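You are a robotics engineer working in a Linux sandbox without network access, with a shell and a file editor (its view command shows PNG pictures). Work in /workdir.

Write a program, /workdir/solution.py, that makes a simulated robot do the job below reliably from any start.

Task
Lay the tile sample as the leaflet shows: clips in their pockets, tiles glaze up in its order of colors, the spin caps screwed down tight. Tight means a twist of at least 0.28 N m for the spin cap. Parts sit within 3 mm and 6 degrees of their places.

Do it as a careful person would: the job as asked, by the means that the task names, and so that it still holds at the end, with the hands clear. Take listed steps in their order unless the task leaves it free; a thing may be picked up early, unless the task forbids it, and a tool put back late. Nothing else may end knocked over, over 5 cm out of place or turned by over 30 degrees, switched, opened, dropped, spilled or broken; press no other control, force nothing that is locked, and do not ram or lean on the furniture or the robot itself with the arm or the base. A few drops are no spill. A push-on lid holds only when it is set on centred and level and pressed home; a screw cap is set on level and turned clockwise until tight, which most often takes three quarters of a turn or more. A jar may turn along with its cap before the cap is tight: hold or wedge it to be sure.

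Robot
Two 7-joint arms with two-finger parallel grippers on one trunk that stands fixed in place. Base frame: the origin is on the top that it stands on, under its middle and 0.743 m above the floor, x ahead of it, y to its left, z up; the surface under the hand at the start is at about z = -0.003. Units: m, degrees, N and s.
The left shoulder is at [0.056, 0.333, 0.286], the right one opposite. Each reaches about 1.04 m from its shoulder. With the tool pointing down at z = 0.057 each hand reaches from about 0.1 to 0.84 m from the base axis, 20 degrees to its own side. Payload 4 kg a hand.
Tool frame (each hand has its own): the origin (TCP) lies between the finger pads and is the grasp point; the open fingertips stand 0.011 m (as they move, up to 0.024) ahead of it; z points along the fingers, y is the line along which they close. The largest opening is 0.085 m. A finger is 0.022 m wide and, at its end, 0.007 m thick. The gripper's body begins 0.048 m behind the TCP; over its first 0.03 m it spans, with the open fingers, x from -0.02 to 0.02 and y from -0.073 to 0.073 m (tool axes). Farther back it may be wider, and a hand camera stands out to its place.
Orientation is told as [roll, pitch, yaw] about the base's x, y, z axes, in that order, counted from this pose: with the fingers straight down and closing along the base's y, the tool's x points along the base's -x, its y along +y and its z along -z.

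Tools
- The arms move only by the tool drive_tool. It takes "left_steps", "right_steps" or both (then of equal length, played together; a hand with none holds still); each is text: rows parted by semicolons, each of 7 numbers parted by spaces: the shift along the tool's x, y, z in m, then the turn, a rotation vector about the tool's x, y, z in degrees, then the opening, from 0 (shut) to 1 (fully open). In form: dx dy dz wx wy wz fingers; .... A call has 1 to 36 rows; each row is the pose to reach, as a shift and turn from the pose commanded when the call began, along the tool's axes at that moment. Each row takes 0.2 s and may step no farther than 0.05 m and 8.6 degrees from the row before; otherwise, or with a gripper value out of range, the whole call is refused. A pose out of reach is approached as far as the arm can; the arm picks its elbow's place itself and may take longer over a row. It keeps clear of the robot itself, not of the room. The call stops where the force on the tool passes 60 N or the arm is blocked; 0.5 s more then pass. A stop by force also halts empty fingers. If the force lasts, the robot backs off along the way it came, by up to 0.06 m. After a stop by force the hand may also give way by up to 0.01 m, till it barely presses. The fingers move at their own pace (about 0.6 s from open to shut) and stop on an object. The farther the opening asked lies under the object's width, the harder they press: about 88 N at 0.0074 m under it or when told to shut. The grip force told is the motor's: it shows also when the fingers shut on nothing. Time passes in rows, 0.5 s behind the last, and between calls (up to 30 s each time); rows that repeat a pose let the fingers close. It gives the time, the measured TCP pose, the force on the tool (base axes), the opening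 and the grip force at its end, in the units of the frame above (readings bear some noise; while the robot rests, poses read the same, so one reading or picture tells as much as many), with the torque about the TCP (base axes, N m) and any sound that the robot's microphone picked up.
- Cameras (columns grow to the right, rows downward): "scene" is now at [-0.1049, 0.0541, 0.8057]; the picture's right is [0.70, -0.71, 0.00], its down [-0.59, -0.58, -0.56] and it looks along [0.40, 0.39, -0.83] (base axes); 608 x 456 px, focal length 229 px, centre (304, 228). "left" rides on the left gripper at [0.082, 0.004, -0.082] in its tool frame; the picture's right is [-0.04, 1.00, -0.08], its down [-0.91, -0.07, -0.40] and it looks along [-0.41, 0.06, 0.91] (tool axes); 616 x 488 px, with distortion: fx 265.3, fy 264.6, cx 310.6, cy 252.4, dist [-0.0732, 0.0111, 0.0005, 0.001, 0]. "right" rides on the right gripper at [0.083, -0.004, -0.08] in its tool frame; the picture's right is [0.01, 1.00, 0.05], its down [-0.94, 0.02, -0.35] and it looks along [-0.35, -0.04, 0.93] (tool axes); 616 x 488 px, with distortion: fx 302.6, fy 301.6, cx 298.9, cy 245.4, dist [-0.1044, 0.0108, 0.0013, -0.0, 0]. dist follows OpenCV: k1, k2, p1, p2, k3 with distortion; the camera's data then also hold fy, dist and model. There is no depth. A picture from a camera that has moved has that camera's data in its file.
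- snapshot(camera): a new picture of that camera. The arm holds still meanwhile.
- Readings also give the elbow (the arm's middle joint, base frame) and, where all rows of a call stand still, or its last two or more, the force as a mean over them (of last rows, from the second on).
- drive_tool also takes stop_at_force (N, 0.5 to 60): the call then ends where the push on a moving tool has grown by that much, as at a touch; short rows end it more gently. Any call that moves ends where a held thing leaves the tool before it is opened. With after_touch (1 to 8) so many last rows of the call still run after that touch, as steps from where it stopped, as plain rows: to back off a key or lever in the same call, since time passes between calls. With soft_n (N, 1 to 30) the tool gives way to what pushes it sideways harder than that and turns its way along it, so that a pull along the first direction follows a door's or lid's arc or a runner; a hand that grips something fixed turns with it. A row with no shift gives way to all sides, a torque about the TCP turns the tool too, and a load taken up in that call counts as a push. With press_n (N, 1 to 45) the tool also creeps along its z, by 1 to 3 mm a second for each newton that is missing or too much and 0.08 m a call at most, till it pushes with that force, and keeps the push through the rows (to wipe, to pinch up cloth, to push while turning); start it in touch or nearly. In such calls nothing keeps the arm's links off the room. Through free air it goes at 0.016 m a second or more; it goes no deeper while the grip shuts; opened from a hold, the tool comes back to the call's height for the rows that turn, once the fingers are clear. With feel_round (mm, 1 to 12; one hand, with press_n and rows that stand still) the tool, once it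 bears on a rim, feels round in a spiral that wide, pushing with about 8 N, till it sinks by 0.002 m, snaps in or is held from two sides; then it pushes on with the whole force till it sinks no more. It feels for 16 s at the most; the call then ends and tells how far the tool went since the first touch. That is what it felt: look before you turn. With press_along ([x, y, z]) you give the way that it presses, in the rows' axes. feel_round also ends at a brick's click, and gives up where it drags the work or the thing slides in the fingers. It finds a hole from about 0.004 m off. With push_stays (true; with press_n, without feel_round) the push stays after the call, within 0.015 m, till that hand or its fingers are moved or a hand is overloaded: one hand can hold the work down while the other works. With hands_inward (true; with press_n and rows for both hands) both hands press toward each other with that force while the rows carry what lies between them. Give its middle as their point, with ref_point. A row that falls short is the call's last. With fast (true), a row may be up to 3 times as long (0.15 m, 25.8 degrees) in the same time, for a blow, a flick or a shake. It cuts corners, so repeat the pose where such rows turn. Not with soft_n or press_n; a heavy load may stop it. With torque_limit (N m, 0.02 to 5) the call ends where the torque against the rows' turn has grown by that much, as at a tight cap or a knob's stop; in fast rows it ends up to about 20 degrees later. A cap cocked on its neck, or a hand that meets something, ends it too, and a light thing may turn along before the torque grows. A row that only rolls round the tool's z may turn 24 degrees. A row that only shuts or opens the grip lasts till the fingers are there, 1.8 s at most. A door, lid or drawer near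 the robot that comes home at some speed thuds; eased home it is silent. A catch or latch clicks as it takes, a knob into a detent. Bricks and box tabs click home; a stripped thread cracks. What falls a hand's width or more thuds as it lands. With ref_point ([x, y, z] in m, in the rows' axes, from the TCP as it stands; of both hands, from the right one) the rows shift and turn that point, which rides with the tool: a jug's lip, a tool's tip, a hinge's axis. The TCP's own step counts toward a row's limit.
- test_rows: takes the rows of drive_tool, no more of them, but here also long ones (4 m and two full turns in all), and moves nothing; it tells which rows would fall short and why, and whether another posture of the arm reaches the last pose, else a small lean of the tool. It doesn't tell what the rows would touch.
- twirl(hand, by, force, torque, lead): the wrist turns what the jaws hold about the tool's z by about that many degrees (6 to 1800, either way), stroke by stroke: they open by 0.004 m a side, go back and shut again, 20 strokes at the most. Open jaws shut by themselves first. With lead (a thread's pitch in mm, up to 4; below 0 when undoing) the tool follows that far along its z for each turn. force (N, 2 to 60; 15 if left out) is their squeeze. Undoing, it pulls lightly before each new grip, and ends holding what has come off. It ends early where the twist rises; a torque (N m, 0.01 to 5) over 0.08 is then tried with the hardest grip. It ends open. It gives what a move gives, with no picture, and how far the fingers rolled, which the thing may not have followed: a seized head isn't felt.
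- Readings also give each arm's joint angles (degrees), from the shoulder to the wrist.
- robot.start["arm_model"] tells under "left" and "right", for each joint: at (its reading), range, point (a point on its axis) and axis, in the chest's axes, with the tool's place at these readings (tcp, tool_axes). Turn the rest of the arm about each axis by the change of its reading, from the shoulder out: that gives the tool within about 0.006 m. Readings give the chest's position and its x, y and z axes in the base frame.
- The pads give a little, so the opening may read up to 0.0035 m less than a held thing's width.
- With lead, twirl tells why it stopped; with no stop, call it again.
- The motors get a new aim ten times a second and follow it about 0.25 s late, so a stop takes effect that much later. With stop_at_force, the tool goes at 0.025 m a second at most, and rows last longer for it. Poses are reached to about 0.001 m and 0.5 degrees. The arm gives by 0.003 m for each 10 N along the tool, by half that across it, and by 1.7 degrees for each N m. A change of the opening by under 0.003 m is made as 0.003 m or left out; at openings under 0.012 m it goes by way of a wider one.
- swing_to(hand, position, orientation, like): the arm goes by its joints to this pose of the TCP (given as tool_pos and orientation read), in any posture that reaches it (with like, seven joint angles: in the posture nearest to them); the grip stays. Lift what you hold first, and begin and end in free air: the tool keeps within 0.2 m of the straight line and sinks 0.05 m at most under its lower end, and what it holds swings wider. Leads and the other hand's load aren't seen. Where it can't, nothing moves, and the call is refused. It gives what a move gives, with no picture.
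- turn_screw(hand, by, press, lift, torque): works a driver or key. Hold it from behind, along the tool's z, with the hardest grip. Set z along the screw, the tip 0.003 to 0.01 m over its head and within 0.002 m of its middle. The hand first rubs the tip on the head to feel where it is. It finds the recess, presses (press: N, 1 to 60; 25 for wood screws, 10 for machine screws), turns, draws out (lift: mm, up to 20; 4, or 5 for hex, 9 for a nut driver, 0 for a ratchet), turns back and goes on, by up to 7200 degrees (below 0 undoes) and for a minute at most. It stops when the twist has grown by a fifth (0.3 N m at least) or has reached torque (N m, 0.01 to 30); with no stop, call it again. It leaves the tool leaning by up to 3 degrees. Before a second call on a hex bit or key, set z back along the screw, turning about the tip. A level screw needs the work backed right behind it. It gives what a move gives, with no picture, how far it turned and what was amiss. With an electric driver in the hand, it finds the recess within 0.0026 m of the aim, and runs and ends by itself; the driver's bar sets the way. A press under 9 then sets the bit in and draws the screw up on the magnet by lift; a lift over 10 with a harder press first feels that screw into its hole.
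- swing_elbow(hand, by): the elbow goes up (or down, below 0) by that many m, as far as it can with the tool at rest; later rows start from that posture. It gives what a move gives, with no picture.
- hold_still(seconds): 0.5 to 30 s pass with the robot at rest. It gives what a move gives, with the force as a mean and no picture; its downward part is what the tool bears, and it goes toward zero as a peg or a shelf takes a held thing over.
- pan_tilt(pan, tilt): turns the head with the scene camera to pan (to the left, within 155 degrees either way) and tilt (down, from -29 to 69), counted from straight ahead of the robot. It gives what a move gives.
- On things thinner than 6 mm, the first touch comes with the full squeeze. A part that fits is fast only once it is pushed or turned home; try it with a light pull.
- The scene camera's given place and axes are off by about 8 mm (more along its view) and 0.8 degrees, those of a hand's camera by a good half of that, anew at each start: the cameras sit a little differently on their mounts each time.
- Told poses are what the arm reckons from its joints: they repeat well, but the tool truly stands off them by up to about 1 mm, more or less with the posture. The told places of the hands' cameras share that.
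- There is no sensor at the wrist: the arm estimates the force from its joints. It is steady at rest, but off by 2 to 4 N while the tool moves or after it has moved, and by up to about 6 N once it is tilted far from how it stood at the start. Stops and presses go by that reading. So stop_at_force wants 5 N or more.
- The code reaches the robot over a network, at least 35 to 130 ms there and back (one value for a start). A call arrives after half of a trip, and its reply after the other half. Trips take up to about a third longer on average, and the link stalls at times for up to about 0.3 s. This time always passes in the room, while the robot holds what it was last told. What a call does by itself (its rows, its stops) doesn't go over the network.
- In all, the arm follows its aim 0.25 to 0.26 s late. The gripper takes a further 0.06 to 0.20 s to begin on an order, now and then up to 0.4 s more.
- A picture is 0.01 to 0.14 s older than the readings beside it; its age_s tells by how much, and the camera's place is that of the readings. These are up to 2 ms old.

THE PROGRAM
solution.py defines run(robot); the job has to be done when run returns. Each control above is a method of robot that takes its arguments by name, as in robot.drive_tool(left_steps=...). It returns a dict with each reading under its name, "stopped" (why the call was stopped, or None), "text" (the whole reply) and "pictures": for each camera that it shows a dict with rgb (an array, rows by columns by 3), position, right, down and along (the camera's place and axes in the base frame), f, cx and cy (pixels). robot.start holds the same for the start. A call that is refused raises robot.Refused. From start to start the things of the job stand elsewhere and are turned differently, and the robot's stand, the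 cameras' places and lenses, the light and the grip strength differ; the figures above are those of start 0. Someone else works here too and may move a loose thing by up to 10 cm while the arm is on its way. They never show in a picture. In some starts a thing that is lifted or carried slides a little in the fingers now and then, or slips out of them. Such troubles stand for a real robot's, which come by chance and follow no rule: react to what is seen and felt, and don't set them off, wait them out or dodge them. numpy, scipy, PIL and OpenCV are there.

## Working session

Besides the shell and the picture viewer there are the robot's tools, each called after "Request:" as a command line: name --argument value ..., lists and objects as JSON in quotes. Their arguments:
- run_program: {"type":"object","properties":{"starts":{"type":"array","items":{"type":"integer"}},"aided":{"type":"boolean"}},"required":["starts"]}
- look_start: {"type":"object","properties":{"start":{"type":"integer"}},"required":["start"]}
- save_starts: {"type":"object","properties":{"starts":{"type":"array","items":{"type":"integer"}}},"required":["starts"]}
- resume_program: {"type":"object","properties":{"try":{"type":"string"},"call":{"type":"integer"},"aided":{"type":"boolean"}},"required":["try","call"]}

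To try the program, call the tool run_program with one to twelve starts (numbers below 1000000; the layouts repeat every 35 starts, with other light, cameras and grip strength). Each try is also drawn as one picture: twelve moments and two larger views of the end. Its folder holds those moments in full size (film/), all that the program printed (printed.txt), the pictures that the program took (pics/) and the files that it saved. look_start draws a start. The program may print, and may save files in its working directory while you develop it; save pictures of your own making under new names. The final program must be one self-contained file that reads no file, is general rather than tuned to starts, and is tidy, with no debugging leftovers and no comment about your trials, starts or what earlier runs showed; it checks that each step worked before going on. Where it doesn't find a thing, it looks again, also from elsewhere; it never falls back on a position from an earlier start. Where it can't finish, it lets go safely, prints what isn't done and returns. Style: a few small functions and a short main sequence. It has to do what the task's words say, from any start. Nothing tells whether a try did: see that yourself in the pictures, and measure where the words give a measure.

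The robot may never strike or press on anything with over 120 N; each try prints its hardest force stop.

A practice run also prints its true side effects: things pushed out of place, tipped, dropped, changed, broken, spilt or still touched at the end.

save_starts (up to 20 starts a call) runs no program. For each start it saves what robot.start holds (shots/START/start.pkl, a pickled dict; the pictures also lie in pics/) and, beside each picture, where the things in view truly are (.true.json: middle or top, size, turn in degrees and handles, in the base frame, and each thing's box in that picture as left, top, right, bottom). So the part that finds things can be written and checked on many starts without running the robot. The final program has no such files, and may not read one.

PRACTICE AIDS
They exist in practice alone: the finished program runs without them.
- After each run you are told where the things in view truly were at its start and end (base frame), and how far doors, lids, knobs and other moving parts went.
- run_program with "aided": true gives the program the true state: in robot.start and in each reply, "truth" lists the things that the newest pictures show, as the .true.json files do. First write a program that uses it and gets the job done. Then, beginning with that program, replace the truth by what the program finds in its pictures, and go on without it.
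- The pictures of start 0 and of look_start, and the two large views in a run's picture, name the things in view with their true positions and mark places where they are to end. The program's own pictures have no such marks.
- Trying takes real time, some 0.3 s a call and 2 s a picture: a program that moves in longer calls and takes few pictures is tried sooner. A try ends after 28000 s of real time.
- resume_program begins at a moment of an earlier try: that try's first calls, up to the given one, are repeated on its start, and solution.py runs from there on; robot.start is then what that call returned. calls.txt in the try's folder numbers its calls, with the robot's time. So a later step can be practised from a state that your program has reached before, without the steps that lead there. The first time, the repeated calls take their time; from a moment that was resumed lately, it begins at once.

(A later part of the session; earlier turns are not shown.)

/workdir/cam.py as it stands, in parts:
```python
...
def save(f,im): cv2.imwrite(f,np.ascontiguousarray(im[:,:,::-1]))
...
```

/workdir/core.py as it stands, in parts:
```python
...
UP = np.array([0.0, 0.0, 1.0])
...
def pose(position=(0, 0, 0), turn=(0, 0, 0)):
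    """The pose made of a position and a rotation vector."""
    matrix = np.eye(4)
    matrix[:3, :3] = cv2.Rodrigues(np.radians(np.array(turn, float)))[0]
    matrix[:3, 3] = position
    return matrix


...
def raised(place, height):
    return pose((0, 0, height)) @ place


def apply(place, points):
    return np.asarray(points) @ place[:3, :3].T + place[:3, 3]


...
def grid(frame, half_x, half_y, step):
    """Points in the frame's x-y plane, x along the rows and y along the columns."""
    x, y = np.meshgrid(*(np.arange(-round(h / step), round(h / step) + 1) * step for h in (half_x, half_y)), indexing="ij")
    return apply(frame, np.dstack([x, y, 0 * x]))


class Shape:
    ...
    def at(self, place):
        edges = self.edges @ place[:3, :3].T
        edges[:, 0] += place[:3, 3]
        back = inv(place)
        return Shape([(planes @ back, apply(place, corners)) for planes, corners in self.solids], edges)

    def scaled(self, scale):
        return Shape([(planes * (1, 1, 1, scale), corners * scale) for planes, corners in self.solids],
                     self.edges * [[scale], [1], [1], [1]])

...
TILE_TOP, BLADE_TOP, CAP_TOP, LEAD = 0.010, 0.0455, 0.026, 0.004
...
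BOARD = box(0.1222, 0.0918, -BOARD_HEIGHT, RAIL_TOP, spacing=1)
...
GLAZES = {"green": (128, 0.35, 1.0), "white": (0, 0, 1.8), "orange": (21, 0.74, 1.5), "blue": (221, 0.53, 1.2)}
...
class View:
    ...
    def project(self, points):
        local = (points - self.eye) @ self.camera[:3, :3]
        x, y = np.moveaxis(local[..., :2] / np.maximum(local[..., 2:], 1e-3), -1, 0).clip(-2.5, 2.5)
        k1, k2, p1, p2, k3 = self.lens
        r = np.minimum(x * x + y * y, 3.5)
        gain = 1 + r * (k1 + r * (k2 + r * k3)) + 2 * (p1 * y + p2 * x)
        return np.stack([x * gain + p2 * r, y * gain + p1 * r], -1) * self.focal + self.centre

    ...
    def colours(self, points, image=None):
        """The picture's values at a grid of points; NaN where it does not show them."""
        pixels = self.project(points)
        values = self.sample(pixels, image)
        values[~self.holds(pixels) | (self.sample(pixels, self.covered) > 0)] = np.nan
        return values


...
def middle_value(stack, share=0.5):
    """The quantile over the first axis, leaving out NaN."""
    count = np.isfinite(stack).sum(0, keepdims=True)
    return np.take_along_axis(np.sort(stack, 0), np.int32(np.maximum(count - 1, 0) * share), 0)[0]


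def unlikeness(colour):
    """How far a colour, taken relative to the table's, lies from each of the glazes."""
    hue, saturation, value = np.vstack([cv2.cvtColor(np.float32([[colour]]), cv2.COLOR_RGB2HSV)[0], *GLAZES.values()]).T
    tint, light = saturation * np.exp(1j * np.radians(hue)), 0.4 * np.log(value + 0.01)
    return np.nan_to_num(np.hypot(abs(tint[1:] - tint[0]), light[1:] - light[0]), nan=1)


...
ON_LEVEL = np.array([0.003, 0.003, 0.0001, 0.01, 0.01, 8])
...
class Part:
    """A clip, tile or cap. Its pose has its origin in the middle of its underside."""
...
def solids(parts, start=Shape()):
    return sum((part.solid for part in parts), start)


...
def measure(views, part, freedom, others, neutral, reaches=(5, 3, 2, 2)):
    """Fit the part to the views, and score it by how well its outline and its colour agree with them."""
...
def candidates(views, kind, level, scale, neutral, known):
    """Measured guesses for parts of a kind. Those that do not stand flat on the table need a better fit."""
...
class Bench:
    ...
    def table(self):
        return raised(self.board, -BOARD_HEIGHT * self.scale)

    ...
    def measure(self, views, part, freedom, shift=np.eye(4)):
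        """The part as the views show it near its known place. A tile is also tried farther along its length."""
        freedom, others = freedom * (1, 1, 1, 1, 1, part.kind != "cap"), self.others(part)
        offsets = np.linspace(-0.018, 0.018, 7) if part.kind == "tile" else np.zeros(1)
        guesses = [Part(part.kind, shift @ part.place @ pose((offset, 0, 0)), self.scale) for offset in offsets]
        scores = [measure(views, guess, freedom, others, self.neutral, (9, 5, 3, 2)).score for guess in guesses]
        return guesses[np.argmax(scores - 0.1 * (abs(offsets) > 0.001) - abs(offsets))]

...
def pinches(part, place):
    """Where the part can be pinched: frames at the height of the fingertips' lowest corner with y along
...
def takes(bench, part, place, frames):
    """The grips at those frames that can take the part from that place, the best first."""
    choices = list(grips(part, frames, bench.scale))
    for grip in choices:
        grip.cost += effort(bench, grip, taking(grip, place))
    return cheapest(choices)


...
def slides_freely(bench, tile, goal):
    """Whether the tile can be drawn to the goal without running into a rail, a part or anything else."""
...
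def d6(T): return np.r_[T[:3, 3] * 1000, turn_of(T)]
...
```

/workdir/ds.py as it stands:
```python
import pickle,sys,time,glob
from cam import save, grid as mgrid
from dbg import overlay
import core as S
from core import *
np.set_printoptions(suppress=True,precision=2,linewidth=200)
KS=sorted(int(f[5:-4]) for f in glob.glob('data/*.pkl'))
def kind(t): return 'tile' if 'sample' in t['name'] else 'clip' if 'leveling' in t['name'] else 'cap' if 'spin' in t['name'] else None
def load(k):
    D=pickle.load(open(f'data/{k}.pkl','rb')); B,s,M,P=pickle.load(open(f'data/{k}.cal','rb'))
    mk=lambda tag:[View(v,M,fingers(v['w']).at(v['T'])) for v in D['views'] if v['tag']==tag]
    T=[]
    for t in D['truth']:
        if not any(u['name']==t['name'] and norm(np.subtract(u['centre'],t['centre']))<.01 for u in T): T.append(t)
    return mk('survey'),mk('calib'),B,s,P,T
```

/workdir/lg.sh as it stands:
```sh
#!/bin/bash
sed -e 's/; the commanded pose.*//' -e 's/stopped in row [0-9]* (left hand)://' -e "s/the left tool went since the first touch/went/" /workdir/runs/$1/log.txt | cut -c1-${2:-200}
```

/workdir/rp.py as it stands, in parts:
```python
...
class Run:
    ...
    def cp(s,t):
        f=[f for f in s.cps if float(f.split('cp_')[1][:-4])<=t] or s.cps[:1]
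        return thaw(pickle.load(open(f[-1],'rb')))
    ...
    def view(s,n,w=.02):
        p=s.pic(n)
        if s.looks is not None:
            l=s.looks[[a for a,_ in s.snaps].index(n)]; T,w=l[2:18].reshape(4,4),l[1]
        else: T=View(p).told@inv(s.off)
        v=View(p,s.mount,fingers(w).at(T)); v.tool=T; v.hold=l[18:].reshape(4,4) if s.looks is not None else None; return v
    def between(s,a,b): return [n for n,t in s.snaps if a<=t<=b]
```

```bash
cd /workdir; ./lg.sh 045_start137 200 | sed -e 's/ real.*//' | grep -E "^parts|PLAN|TROUBLE" | tail -9; cat > t57.py <<'E'
from rp import *
r=Run('045_start137'); h,b=r.cp(680); print([f.split('cp_')[1] for f in r.cps][-5:])
for p in b.loose: print(p.name,d6(p.place))
p=[p for p in b.loose if p.name=='green tile'][0]
print('takes',len(takes(b,p,p.place,pinches(p,p.place))))
T=takes(b, p, p.place, [(pose(TILE_TOP * UP, yaw * UP), 0, 0) for yaw in range(0, 180, 20)]); print('touches',len(T))
print('clutter near', b.clutter.query(apply(p.place,p.skin))[0].min())
for along in np.linspace(-0.2, 0.2, 9):
    print(round(along,2),[(int(b.extent.find_simplex(g[:2,3])>=0), int(slides_freely(b,p,g)), len(takes(b,p,g,pinches(p,g)[1::3]))) for across in (-0.08, -0.04, -0.02, 0, 0.02, 0.04, 0.08) for g in [p.place@pose((along,across,0))]])
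E
python t57.py
```

```text
PLAN fetch clip final 1.3 2.9 w 0.0023 pitch 25 [-28.1 271.3 40.4 3.6 -1.6 24.9] [29.0 338.1 59.9 55.5 -20.6 14.2] 475.2
PLAN fetch green tile final 0.1 0.3 w 0.0465 pitch 5 [55.7 335.6 24.4 55.0 -4.1 2.9] [1.0 406.2 45.9 83.5 -5.0 0.6] 544.1
TROUBLE  the held thing left the tool
parts wh 1.00 or 1.00 bl 1.00 ca 0.97 ca 0.96 ca 0.93
TROUBLE there is no way to fetch the part 680.4
parts wh 1.00 or 1.00 bl 1.00 ca 0.98 ca 0.95 ca 0.94
TROUBLE there is no way to fetch the part 768.1
parts wh 1.00 or 1.00 bl 1.00 ca 0.98 ca 0.96 ca 0.94
TROUBLE there is no way to fetch the part 863.1
['539.50.pkl', '543.10.pkl', '655.20.pkl', '741.20.pkl', '835.80.pkl']
white tile [439.86 567.42  -3.11   0.    -0.    91.82]
orange tile [537.91 547.7   -3.33   0.    -0.    85.77]
blue tile [364.53 528.14  -2.92  -0.     0.    76.35]
cap [234.49  -1.42  -2.8    0.    -0.    29.69]
cap [383.57 -45.36  -2.85   0.    -0.    16.77]
cap [439.08 185.87  -2.78  -0.     0.    18.94]Traceback (most recent call last):
  File "/workdir/t57.py", line 4, in <module>
    p=[p for p in b.loose if p.name=='green tile'][0]
      ~~~~~~~~~~~~~~~~~~~~~~~~~~~~~~~~~~~~~~~~~~~~^^^
IndexError: list index out of range
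```

```bash
cd /workdir && cat > t57.py <<'E'
from rp import *
r=Run('045_start137'); h,b=r.cp(680)
ns=r.between(575,656); print(ns); V=[r.view(n) for n in ns]
fixed = solids(b.laid, b.stand + BOARD.scaled(b.scale).at(raised(b.board, -0.007)))
for c in candidates(V,'tile',b.table,b.scale,b.neutral,fixed):
    if norm(c.place[:2,3]-(.327,.619))<.09: print(c.name,round(c.score,2),d6(c.place))
P=pose((.326,.618,b.table[2,3]),(0,0,71)); m=measure(V,Part('tile',P,b.scale),ON_LEVEL,fixed,b.neutral); print('truth fit',m.name,m.score,d6(m.place))
pts=grid(pose((.36,.57,b.table[2,3]+.009)),.15,.15,.0007)
mos=np.nan_to_num(middle_value([v.colours(pts) for v in V]))
v=min(V,key=lambda v:norm(v.project(P[:3,3])-(308,200)))
im=Image.new('RGB',(616+430,488)); im.paste(Image.fromarray(v.picture['rgb']),(0,0)); im.paste(Image.fromarray(np.uint8(mos)),(616,0)); im.save('o.png')
E
python t57.py; ./lg.sh 045_start137 200 | grep ^parts | head -2
```

```text
[481, 485, 489, 494, 498, 502, 506, 510, 515, 519, 523, 527]
white tile 0.87 [326.63 618.56  -2.87   0.     0.    70.87]
white tile 0.72 [326.54 618.6   -2.47   0.8    0.73  70.88]
white tile 0.72 [326.56 618.59  -2.43   0.76   0.7   70.88]
truth fit white tile 0.8706437036560597 [326.64 618.55  -2.81   0.     0.    70.87]
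parts gr 1.00 bl 1.00 wh 1.00 or 1.00 cl 0.84 cl 0.81 cl 0.81 ca 0.98 ca 0.97 ca 0.94
parts bl 1.00 wh 1.00 or 1.00 gr 1.00 cl 0.84 cl 0.81 ca 0.98 ca 0.97 ca 0.95
```

View /workdir/o.png

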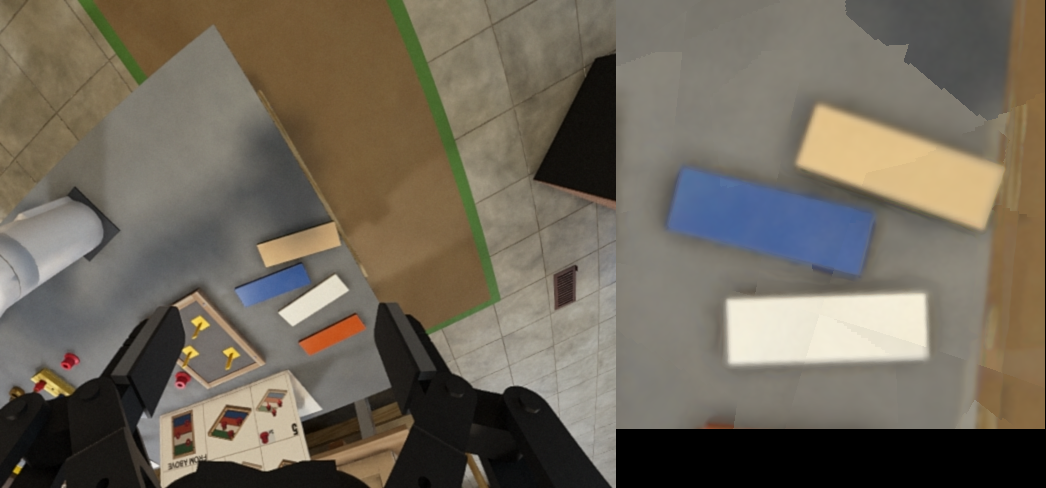

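```bash
cd /workdir && cat > t58.py <<'E'
from rp import *
def col(V,place,neutral):
    face=[v.colours(grid(place@pose(.009*UP),.06,.01,.01)) for v in V]
    c=middle_value(np.reshape(face,(-1,3)),.4)/neutral
    return cv2.cvtColor(np.float32([[c]]),cv2.COLOR_RGB2HSV)[0,0],c
r=Run('045_start137'); h,b=r.cp(680); V=[r.view(n) for n in r.between(575,656)]
print('bare',col(V,pose((.3266,.6186,b.table[2,3]),(0,0,71)),b.neutral)[0].round(2).tolist())
import core
core.GLAZES['bare']=tuple(col(V,pose((.3266,.6186,b.table[2,3]),(0,0,71)),b.neutral)[0])
for d in sorted(glob.glob('runs/04[25]*')+glob.glob('runs/038*')):
    if not glob.glob(d+'/cp_*'): continue
    r=Run(d[5:]); h,b=r.cp(0); V=[r.view(n) for n,t in r.snaps[:36:3]]
    print(d[14:],*['%s h%.0f s%.2f v%.2f own %.2f bare %.2f |'%(p.name[:2],*hsv,core.unlikeness(c)[:4].min(),core.unlikeness(c)[4]) for nm in ('white tile','orange tile') for p in b.parts if p.name==nm for hsv,c in [col(V,p.place,b.neutral)]])
E
python t58.py; awk '/PLAN fetch/{n=$3} /seen .* tile/{if($4>=0.6){t++; if($2!=n)print FILENAME,n,$0}} END{print t}' runs/03[5-9]*/log.txt runs/04*/log.txt | cut -c1-100
```

```text
bare [39.29999923706055, 0.33000001311302185, 1.7300000190734863]
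36 wh h209 s0.19 v2.09 own 0.20 bare 0.52 | or h7 s0.51 v1.57 own 0.28 bare 0.29 |
40 wh h175 s0.09 v2.07 own 0.11 bare 0.40 | or h19 s0.69 v1.42 own 0.06 bare 0.41 |
43 wh h204 s0.08 v1.74 own 0.08 bare 0.41 | or h25 s0.69 v1.46 own 0.07 bare 0.39 |
46 wh h166 s0.08 v2.01 own 0.09 bare 0.39 | or h24 s0.72 v1.53 own 0.05 bare 0.41 |
56 wh h204 s0.07 v2.13 own 0.09 bare 0.40 | or h25 s0.85 v1.69 own 0.13 bare 0.54 |
61 wh h210 s0.11 v2.32 own 0.15 bare 0.45 | or h19 s0.69 v1.81 own 0.09 bare 0.40 |
62 wh h205 s0.07 v1.97 own 0.08 bare 0.40 | or h18 s0.68 v1.46 own 0.06 bare 0.40 |
64 wh h184 s0.06 v2.01 own 0.07 bare 0.38 | or h20 s0.59 v1.51 own 0.15 bare 0.31 |
73 wh h223 s0.15 v2.11 own 0.16 bare 0.48 | or h11 s0.58 v1.47 own 0.20 bare 0.34 |
89 wh h138 s0.08 v1.75 own 0.08 bare 0.35 | or h21 s0.69 v1.41 own 0.06 bare 0.40 |
94 wh h161 s0.09 v2.14 own 0.11 bare 0.39 | or h14 s0.57 v1.77 own 0.20 bare 0.31 |
105 wh h199 s0.10 v1.71 own 0.11 bare 0.43 | or h21 s0.81 v1.44 own 0.07 bare 0.51 |
108 wh h188 s0.09 v2.07 own 0.11 bare 0.42 | or h15 s0.63 v1.51 own 0.13 bare 0.36 |
114 wh h180 s0.06 v1.82 own 0.06 bare 0.37 | or h19 s0.72 v1.58 own 0.04 bare 0.42 |
121 wh h142 s0.08 v1.64 own 0.08 bare 0.35 | or h20 s0.76 v1.37 own 0.04 bare 0.47 |
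124 wh h221 s0.17 v1.82 own 0.17 bare 0.50 | or h14 s0.63 v1.50 own 0.13 bare 0.37 |
126 wh h219 s0.14 v1.76 own 0.14 bare 0.47 | or h26 s0.76 v1.35 own 0.08 bare 0.46 |
135 wh h167 s0.05 v1.57 own 0.07 bare 0.36 | or h19 s0.68 v1.34 own 0.08 bare 0.40 |
138 wh h194 s0.09 v1.57 own 0.10 bare 0.41 | or h21 s0.71 v1.30 own 0.06 bare 0.43 |
103 wh h216 s0.12 v1.80 own 0.12 bare 0.45 | or h17 s0.70 v1.40 own 0.07 bare 0.42 |
110 wh h75 s0.03 v1.70 own 0.04 bare 0.30 | or h19 s0.75 v1.19 own 0.10 bare 0.48 |
111 wh h175 s0.10 v1.80 own 0.10 bare 0.40 | or h20 s0.67 v1.42 own 0.07 bare 0.39 |
116 wh h196 s0.16 v1.96 own 0.16 bare 0.48 | or h14 s0.61 v1.58 own 0.16 bare 0.34 |
129 wh h212 s0.19 v2.20 own 0.20 bare 0.52 | or h23 s0.72 v1.74 own 0.07 bare 0.41 |
131 wh h185 s0.14 v1.77 own 0.14 bare 0.45 | or h28 s0.70 v1.40 own 0.10 bare 0.39 |
134 wh h213 s0.05 v2.40 own 0.13 bare 0.40 | or h20 s0.66 v1.79 own 0.11 bare 0.36 |
137 wh h168 s0.03 v1.95 own 0.04 bare 0.35 | or h21 s0.75 v1.70 own 0.05 bare 0.45 |
runs/035_start27/log.txt orange   seen white tile 0.89 [0.6 -0.9 0.0 0.0 -0.0 -0.3]
runs/035_start27/log.txt orange   seen white tile 1.0 [0.1 0.3 -0.0 -0.0 -0.0 0.2]
runs/035_start29/log.txt green   seen white tile 0.83 [1.6 -0.0 -0.1 -0.0 -0.0 -0.0]
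runs/038_start62/log.txt orange   seen white tile 0.83 [-0.0 0.2 -0.0 -0.0 -0.0 -0.3]
runs/038_start62/log.txt orange   seen white tile 0.97 [0.6 -0.1 0.0 0.0 -0.0 0.1]
361
```

```bash
cd /workdir && ls && wc -l src/*.py && cat mk.sh rs.sh ed.py && cat src/i_skills.py
```

```text
M1.pkl
a.txt
an.sh
b.txt
bad.pkl
boards.pkl
cam.py
cases.pkl
col.py
col2.py
core.py
data
dbg.py
ds.py
dump.py
e1.py
e10.py
e11.py
e2.py
e3.py
e4.py
e5.py
e6.py
ed.py
fit0.py
lg.sh
lib0.py
lib1.py
lint.py
log.txt
lt.sh
m1.py
mk.sh
mont.py
o.png
o1
o1.txt
o2
o2.txt
pics
pr.sh
prof
rp.py
rs.sh
runs
shots
solution.py
src
src_v23
src_v30
src_v31
src_v32
src_v33
src_v34
src_v35
src_v36
src_v37
start0
t1.py
t10.py
t11.py
t12.py
t13.py
t14.py
t15.py
t16.py
t17.py
t2.py
t20.py
t21.py
t22.py
t23.py
t24.py
t25.py
t3.py
t30.py
t31.py
t32.py
t33.py
t34.py
t35.py
t36.py
t37.py
t38.py
t39.py
t4.py
t40.py
t41.py
t42.py
t43.py
t44.py
t45.py
t46.py
t47.py
t48.py
t5.py
t50.py
t51.py
t52.py
t53.py
t54.py
t55.py
t56.py
t57.py
t58.py
t6.py
t7.py
t8.py
t8_old.txt
t9.py
tab.py
tw.sh
v
v1.py
x1.py
x2.py
x_back.py
x_drop.py
x_reach.py
x_st.py
  156 src/a_geo.py
   59 src/b_models.py
  137 src/c_view.py
  102 src/d_board.py
  148 src/e_parts.py
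  158 src/f_hand.py
  255 src/g_bench.py
  231 src/h_plan.py
  350 src/i_skills.py
   48 src/z_debug.py
 1644 total
#!/bin/bash
# mk.sh [checkpoint.pkl] [extra.py]
cd /workdir; cat src/*.py > core.py; cp core.py solution.py
[ -n "$1" ] && python -c "
import base64,zlib;print('RESUME=%r'%base64.b64encode(zlib.compress(open('$1','rb').read())))" >> solution.py
[ -n "$2" ] && cat $2 >> solution.py
python lint.py solution.py
#!/bin/bash
# rs.sh run time [extra]: build for resuming at a checkpoint, print the call number
d=$(ls -d /workdir/runs/$1* | head -1); f=$(ls $d/cp_$2*.pkl | head -1); t=$(basename $f .pkl | cut -c4-); /workdir/mk.sh $f $3
awk -v t=$t '$2>t-0.5 && $2<t+0.5' $d/calls.txt; basename $d
def sub(f,a,b):
    import glob
    f=glob.glob(f'/workdir/src/{f}*')[0] if len(f)==1 else f
    s=open(f).read(); assert s.count(a)==1,(f,s.count(a),a); open(f,'w').write(s.replace(a,b))
def cut(f,a,z,b):
    "replace from a up to (not including) z"
    import glob
    f=glob.glob(f'/workdir/src/{f}*')[0] if len(f)==1 else f
    s=open(f).read(); assert s.count(a)==1,(f,s.count(a),a); i=s.index(a); j=s.index(z,i+len(a)) if z else len(s); open(f,'w').write(s[:i]+b+s[j:])
# ---------------------------------------------------------------- handling the parts

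def confirm(views, bench, part):
    """Measure a loose part from close by, and make sure that it is still there."""
    old = part.place #D
    on_table = tilt_of(part.place) < 0.5 and abs(part.place[2, 3] - bench.table[2, 3]) < 0.001
    seen = bench.measure(views, part, ON_LEVEL if on_table else ANY_WAY / 2)
    log('  seen', seen.name, round(seen.score, 2), d6(inv(old) @ seen.place)) #D
    if seen.score < (0.6 if part.kind == "tile" else 0.45):
        raise Trouble(f"the {part.name} is not where it was")
    part.place = seen.place


def close_in(hand, goal, part):
    """Move gently to a pose next to the part."""
    if hand.feel(goal, 0.004, 8):
        raise Trouble(f"the hand met something beside the {part.name}")
    hand.settle(goal)


def approach(hand, bench, grip):
    """Bring the fingers close to the part, measuring it on the way, and give the pose that takes it."""
    part, hand.opening = grip.part, grip.opening
    travel(hand, bench, grip.tool(part.place) @ BACK)
    confirm([hand.look()], bench, part)
    close_in(hand, grip.tool(part.place) @ pose(-0.035 * UP), part)
    confirm([hand.look()], bench, part)
    return grip.tool(part.place)


def drag(hand, bench, plan):
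    tile = plan.grip.part
    hand.feel(raised(approach(hand, bench, plan.grip), -0.004), 0.002)
    hand.press(8)
    for place in (corner(tile, plan.goal), plan.goal):
        hand.press(8, (place - tile.place)[:3, 3])
        tile.place = place
    lift_off(hand, bench)


def pick(hand, bench, grip):
    part, goal = grip.part, approach(hand, bench, grip)
    hand.settle(goal @ pose(-0.033 * UP))
    close_in(hand, goal, part)
    hand.grip(grip.width - 0.01)
    log('  gripped', hand.read('width'), round(grip.width, 4), d6(inv(goal) @ hand.tool), hand.read('force')) #D
    if abs(hand.read("width") - grip.width) > 0.002:
        raise Trouble(f"the {part.name} is not in the fingers")
    error = inv(hand.tool) @ goal
    hand.load, hand.hold = part, pose(error[:3, 3] * (1, 0, 1), turn_of(error) * (0, 1, 0)) @ grip.hold
    hand.drive([raised(goal, 0.005), goal @ BACK], 0.012)
    check_load(hand, bench, hand.look())


def check_load(hand, bench, view):
    """Make sure that the part is in the fingers, and see whether it has slid."""
    def slide_from(guess, reaches=(5, 3, 2)):
        place, share = fit([view], shape, hand.tool @ guess, np.array([0.004, 0.0003, 0.004, 0.3, 8, 0.3]), others, reaches)
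        slide = inv(hand.tool) @ place
        return share, norm(apply(slide, shape.corners()) - shape.corners(), axis=1).max(), slide

    part, others = hand.load, bench.others(hand.load)
    shape = (HELD_TILE.scaled(bench.scale) if part.kind == "tile" else part.shape).at(hand.hold)
    fits = [slide_from(pose(sag * UP, (0, angle, 0))) for sag in (0, 0.002, 0.004) for angle in (0, -3, 3, -6, 6)]
    log('  held? %.2f' % max(f[0] for f in fits), hand.read('width')) if max(f[0] for f in fits) < 0.5 else 0 #D
    fits = [found for found in fits + [slide_from(np.eye(4), (14, 8, 5, 3, 2))] if found[0] > (0.5 if found[1] > 0.0035 else 0.25)]
    if not fits:
        raise Trouble(f"the {part.name} has slipped")
    share, moved, slide = max(fits, key=lambda found: found[0] - 12 * min(found[1], 0.012))
    log('  held', round(share, 2), d6(slide), round(moved * 1e3, 1), hand.read('width'), 'SLID' if moved > 0.0035 else '') #D
    if moved > 0.0035:
        hand.hold = slide @ hand.hold
    part.place = hand.tool @ hand.hold


def board_shift(view, bench):
    """How the board appears moved in this view, as the arm's small errors change with its posture."""
    freedom = np.array([0.001, 0.001, 0.001, 0.2, 0.2, 0.2])
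    board, share = fit([view], BOARD_LINES.scaled(bench.scale), bench.board, freedom, bench.others())
    log('  board', round(share, 2), d6(inv(bench.board) @ board)) if share < 0.85 else 0 #D
    if share < 0.6:
        raise Trouble("the board is not where it was")
    return board @ inv(bench.board)


def take_aim(hand, bench, goal):
    """Look at the load and the board together, and give the goal as it appears from here."""
    view = hand.look()
    check_load(hand, bench, view)
    return board_shift(view, bench) @ goal


def inspect(hand, bench, seat, views=()):
    """Measure the seat's part, in the given views or from other sides, and give its pose in the seat's frame."""
    part, side = seat.part, np.copysign(80, stance_of(hand.aim)[3])
    freedom = np.array({"clip": ANY_WAY / 1.5, "tile": (0.002, 0.002, 0.0005, 0.5, 0.5, 3), "cap": (0.001, 0.001, 0.003, 1, 1, 0)}[part.kind])
    for view in itertools.chain(views, tour(hand, bench, seat.place, [(0.1 * UP, facing, 0) for facing in (side, 0, -side)])):
        shift = board_shift(view, bench)
        seen = bench.measure([view], part, freedom, shift)
        log('  AFTER', seen.name, round(seen.score, 2), d6(inv(shift @ seat.place) @ seen.place)) #D
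        if seen.score > 0.55:
            part.place = inv(shift) @ seen.place
            return inv(seat.place) @ part.place
    if part.kind != "cap" and not seat.done:
        seat.part = None
    raise Trouble(f"the {part.name} is not in its seat")


def set_down(hand, bench, plan):
    goal = plan.goal @ plan.grip.stoop
    travel(hand, bench, hand.bringing(raised(goal, 0.06)))
    hand.feel(hand.bringing(raised(goal, 0.006)), 0.005, 8) or hand.feel(hand.bringing(raised(goal, -0.01)))
    release(hand, bench)
    plan.grip.part.place = plan.goal @ plan.grip.rest


def seat_clip(hand, bench, goal):
    """Touch the pocket's rim with the clip's foot, then press it in until it stands lower than that."""
    def height(place, **options):
        hand.drive([raised(hand.aim, 0.003), hand.bringing(raised(place, 0.007))])
        hand.settle(hand.bringing(raised(place, 0.0045)))
        z = hand.press(8, **options)
        log('  press', options, d6(inv(goal) @ hand.tool @ hand.hold), hand.read('force')) #D
        return z

    hand.drive([hand.bringing(raised(goal, 0.01))], 0.012)
    aim = take_aim(hand, bench, goal)
    on_rim = height(aim @ pose((0.004, 0.004, 0)))
    if not any(on_rim - height(aim, **options) > 0.0013 for options in ({}, {"feel_round": 2}, {"feel_round": 4})):
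        raise Trouble("the clip does not sink into its pocket")


def lay_tile(hand, bench, goal):
    """Lower the tile askew between the clips' blades, square it, and let it down."""
    way = max((-1, 1), key=lambda sign: bench.clips.distance(apply(raised(goal, 0.02) @ turned(6 * sign), hand.load.skin)).min())
    hand.drive([hand.bringing(raised(goal, z) @ turned(way * yaw)) for z, yaw in ((0.06, 6), (0.016, 6), (0.014, 1.5))], 0.01)
    aim = take_aim(hand, bench, goal)
    hand.settle(hand.bringing(raised(aim, 0.013)))
    log('  square', d6(inv(aim) @ hand.tool @ hand.hold)) #D
    hand.feel(hand.bringing(raised(aim, -0.004)))
    log('  touch', d6(inv(aim) @ hand.tool @ hand.hold), hand.read('force')) #D


def stroke(hand, angle):
    """Turn the held cap clockwise, following its thread with a slight push. A full stroke ends where the cap jams."""
    start = raised(hand.aim @ hand.hold, -0.0007 * angle / STROKE)
    turns = np.linspace(0, angle, 2 + int(abs(angle) / 7.5))[1:]
    limit = {"torque_limit": 0.6} if angle == STROKE else {}
    hand.drive([hand.bringing(raised(start, -LEAD * a / 360) @ turned(-a)) for a in turns], **limit)
    log('   stopped', hand.reply['stopped'][:20]) if hand.reply['stopped'] else 0 #D


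def start_cap(hand, bench, goal):
    """Lower the cap over the blade until it meets the thread."""
    def threaded(**options):
        if options:
            hand.press(8, **options)
        hand.feel(raised(hand.aim, goal[2, 3] + 0.005 - (hand.aim @ hand.hold)[2, 3]), 0.002)
        log('  touch', options, d6(inv(aim) @ hand.tool @ hand.hold), hand.read('force')) #D
        return (hand.tool @ hand.hold - goal)[2, 3] < 0.026 * bench.scale

    hand.drive([hand.bringing(raised(goal, 0.043 * bench.scale))], 0.012)
    aim = take_aim(hand, bench, goal)
    hand.settle(hand.bringing(raised(aim, 0.038 * bench.scale)))
    if not (threaded() or threaded(feel_round=4)):
        raise Trouble("the cap does not go over the blade")


def check_clip(hand, bench, seat):
    return in_pocket(inspect(hand, bench, seat))


def bed_tile(hand, bench, seat, tries=10, tolerance=0.003):
    """Feel the height of the tile's ends; slide one that rides on a rail or is off its place home under the fingertips."""
    def touch_spot(end):
        spots = np.array([(end, -0.009, TILE_TOP), (end, 0.009, TILE_TOP)]) * bench.scale
        spot = spots[bench.clips.distance(apply(tile.place, spots) + 0.02 * UP).argmax()]
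        return apply(tile.place, spot), apply(seat.place, spot) - apply(tile.place, spot)

    def lies_right(spot, home):
        right = probe(hand, bench, spot) < 0.0013 and norm(home) < tolerance
        if not right:
            step = unit(home) * min(norm(home), 0.006)
            hand.press(10, step + 0.001 * unit(home))
            tile.place = pose(step) @ tile.place
            log('  RUBBED', home * 1e3, hand.read('force')) #D
        lift_off(hand, bench)
        return right

    tile = seat.part
    for _ in range(tries):
        offset = inspect(hand, bench, seat)
        tile.place = seat.place @ pose(offset[:3, 3] * (1, 1, 0), turn_of(offset) * UP)
        if all(lies_right(*end) for end in sorted(map(touch_spot, (-0.057, 0.057)), key=lambda end: -norm(end[1]))):
            return True
    return False


def turn_cap(hand, plan, gap, phase, steps, limit):
    """Grip the cap that stands so high over its goal, turn it step by step until the twist passes the limit, and let go.
    Gives the angle turned and the twist at the end, which is what the arm is relieved of as the fingers open."""
    plan.grip.part.place = raised(plan.goal, gap)
    hand.drive([hand.bringing(raised(plan.goal, gap) @ turned(run_up - phase)) for run_up in (4, 4, 0)], 0.01)
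    free, angle = hand.twist, 0
    hand.grip(plan.grip.width - 0.01)
    trace = [hand.twist - free] #D
    for step in steps:
        stroke(hand, step)
        angle += step
        trace.append(hand.twist - free) #D
        if hand.twist - free > limit:
            break
    at, f = d6(inv(plan.goal) @ hand.tool @ hand.hold), hand.read('force') #D
    strained = hand.twist
    hand.grip(plan.grip.opening)
    log('  turn', round(angle), round(gap * 1e3, 1), round(strained - hand.twist, 2), '|', *[round(100 * t) for t in trace], f, at) #D
    return angle, strained - hand.twist


def screw(hand, plan, gap):
    """Give the cap some strokes, in small steps near the tiles. Tells whether it has held tight in two in a row."""
    done, last, limit = 0, 0, TIGHT
    for _ in range(6 if gap > 0.006 else 18):
        steps = [STROKE] if gap > 0.003 else [3.75] * 12
        angle, twist = turn_cap(hand, plan, gap, done % 45, steps, limit)
        if min(last, twist) >= TIGHT:
            return True
        limit += 0.07 * (angle < sum(steps) and twist < TIGHT)
        done, last, gap = done + angle, twist, max(gap - LEAD * angle / 360, 0)
    return False


def reach_over(hand, bench, seat):
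    """Bring the open hand over a cap that is on its clip, and give the plan for turning it."""
    plan = choose(hand, plans_at_seat(bench, seat, seat.part), "reach")
    hand.opening, hand.hold = plan.grip.opening, plan.grip.hold
    travel(hand, bench, hand.bringing(raised(plan.goal, 0.06)))
    return plan


def tighten(hand, bench, seat):
    """Screw the cap down until it lies on the tiles and holds against the twist asked for.
    One that jams high on its thread is turned back first."""
    plan = reach_over(hand, bench, seat)
    above, tight = hand.aim, False
    for _ in range(10):
        gap = inspect(hand, bench, seat, [hand.look()])[2, 3]
        if tight and gap < 0.006:
            return True
        travel(hand, bench, above)
        if tight:
            turn_cap(hand, plan, gap, STROKE, [-STROKE], np.inf)
        tight = screw(hand, plan, gap)
        hand.drive([raised(hand.aim, 0.03), above], 0.012)
    raise Trouble("a cap does not get tight")


def recheck(hand, bench):
    """Make sure that the caps have not dragged a tile off its bed, or slide it home and tighten them again.
    Gives the seats of the tiles that stay off it."""
    for _ in range(3):
        astray = [seat for seat in bench.seats if seat.part.kind == "tile" and not bed_tile(hand, bench, seat, 1, np.inf)]
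        if not astray:
            break
        log('RECHECK FAILED') #D
        for seat in (seat for seat in bench.seats if seat.name == "cap"):
            tighten(hand, bench, seat)
    return astray


def fill(hand, bench, seat):
    """Take the next step for that seat: bring its part nearer, fit it in, or finish it."""
    if seat.part:
        seat.done = {"clip": check_clip, "tile": bed_tile, "cap": tighten}[seat.part.kind](hand, bench, seat)
        seat.part, bench.tried = (seat.part, []) if seat.done else (None, bench.tried)
        return
    plan = choose(hand, plans(bench, seat), "fetch")
    part = plan.grip.part
    bench.tried.append(plan.grip.tool(part.place))
    if plan.grip.width == 0:
        return drag(hand, bench, plan)
    pick(hand, bench, plan.grip)
    if not plan.final:
        return set_down(hand, bench, plan)
    travel(hand, bench, hand.bringing(raised(plan.goal, 0.06)))
    {"clip": seat_clip, "tile": lay_tile, "cap": start_cap}[part.kind](hand, bench, plan.goal)
    seat.part, part.place, hand.load = part, seat.place, None
    if part.kind == "cap":
        part.place = raised(seat.place, (hand.tool @ hand.hold - seat.place)[2, 3])
        stroke(hand, STROKE)
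    release(hand, bench)


def let_go(hand, bench):
    """Put down whatever the hand still holds, on a free spot or else straight below, and lift the hand clear."""
    log('let go', hand.read('width'), hand.read('finger_force'), hand.read('force'), d6(hand.tool)[:3], hand.reply['clock']) #D
    if hand.load and hand.read("width") > max(hand.opening + 0.004, 0.0015):
        hand.look() #D
        grip = Grip(hand.load, hand.hold, hand.read("width"), 0)
        with contextlib.suppress(Trouble):
            hand.drive([raised(hand.aim, max(bench.board[2, 3] + 0.06 - (hand.aim @ hand.hold)[2, 3], 0))], 0.01)
            return set_down(hand, bench, choose(hand, cheapest(plans_to_table(bench, grip)), "put down"))
        hand.feel(raised(hand.aim, bench.table[2, 3] - hand.aim[2, 3]), 0.004, 8)
    if hand.load or hand.aim[2, 3] < 0.15:
        release(hand, bench)


def work(hand, bench):
    """Fill the seats in their order."""
    for seat in bench.waiting:
        seat.part = next((part for part in bench.loose if better_slid(bench, part, seat)), seat.part)
        for _ in range(12):
            if not seat.done:
                checkpoint(hand, bench) #D
                fill(hand, bench, seat)
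        if not seat.done:
            raise Trouble(f"the {seat.name} does not get into its seat")
    checkpoint(hand, bench) #D
    for seat in recheck(hand, bench):
        seat.done = False


def attempt(robot, hand, bench, spread):
    """Look over the work place, from stops spread that wide, and do what is still to be done."""
    let_go(hand, bench)
    if bench.seats:
        learn_parts(bench, list(overview(hand, bench, spread)))
    else:
        spot_board(robot, hand, bench)
        survey(hand, bench)
    work(hand, bench)


def run(robot):
    hand, bench = Hand(robot), Bench()
    get_ready(robot, hand)
    for spread in (1, 1, 1.3, 0.7) * 7:
        try:
            attempt(robot, hand, bench, spread)
            break
        except (Trouble, robot.Refused) as trouble:
            print(f"Looking again, as {trouble}.")
            if give_up(hand, trouble): break #D
    with contextlib.suppress(Trouble, robot.Refused):
        let_go(hand, bench)
        travel(hand, bench, lookout(bench.board[:3, 3] + 0.3 * UP, 0))
    undone = [seat.name for seat in bench.waiting] if bench.seats else ["all parts"]
    print("Not in place: " + ", ".join(undone) if undone else "The tile sample is laid and the caps are tight.")
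```

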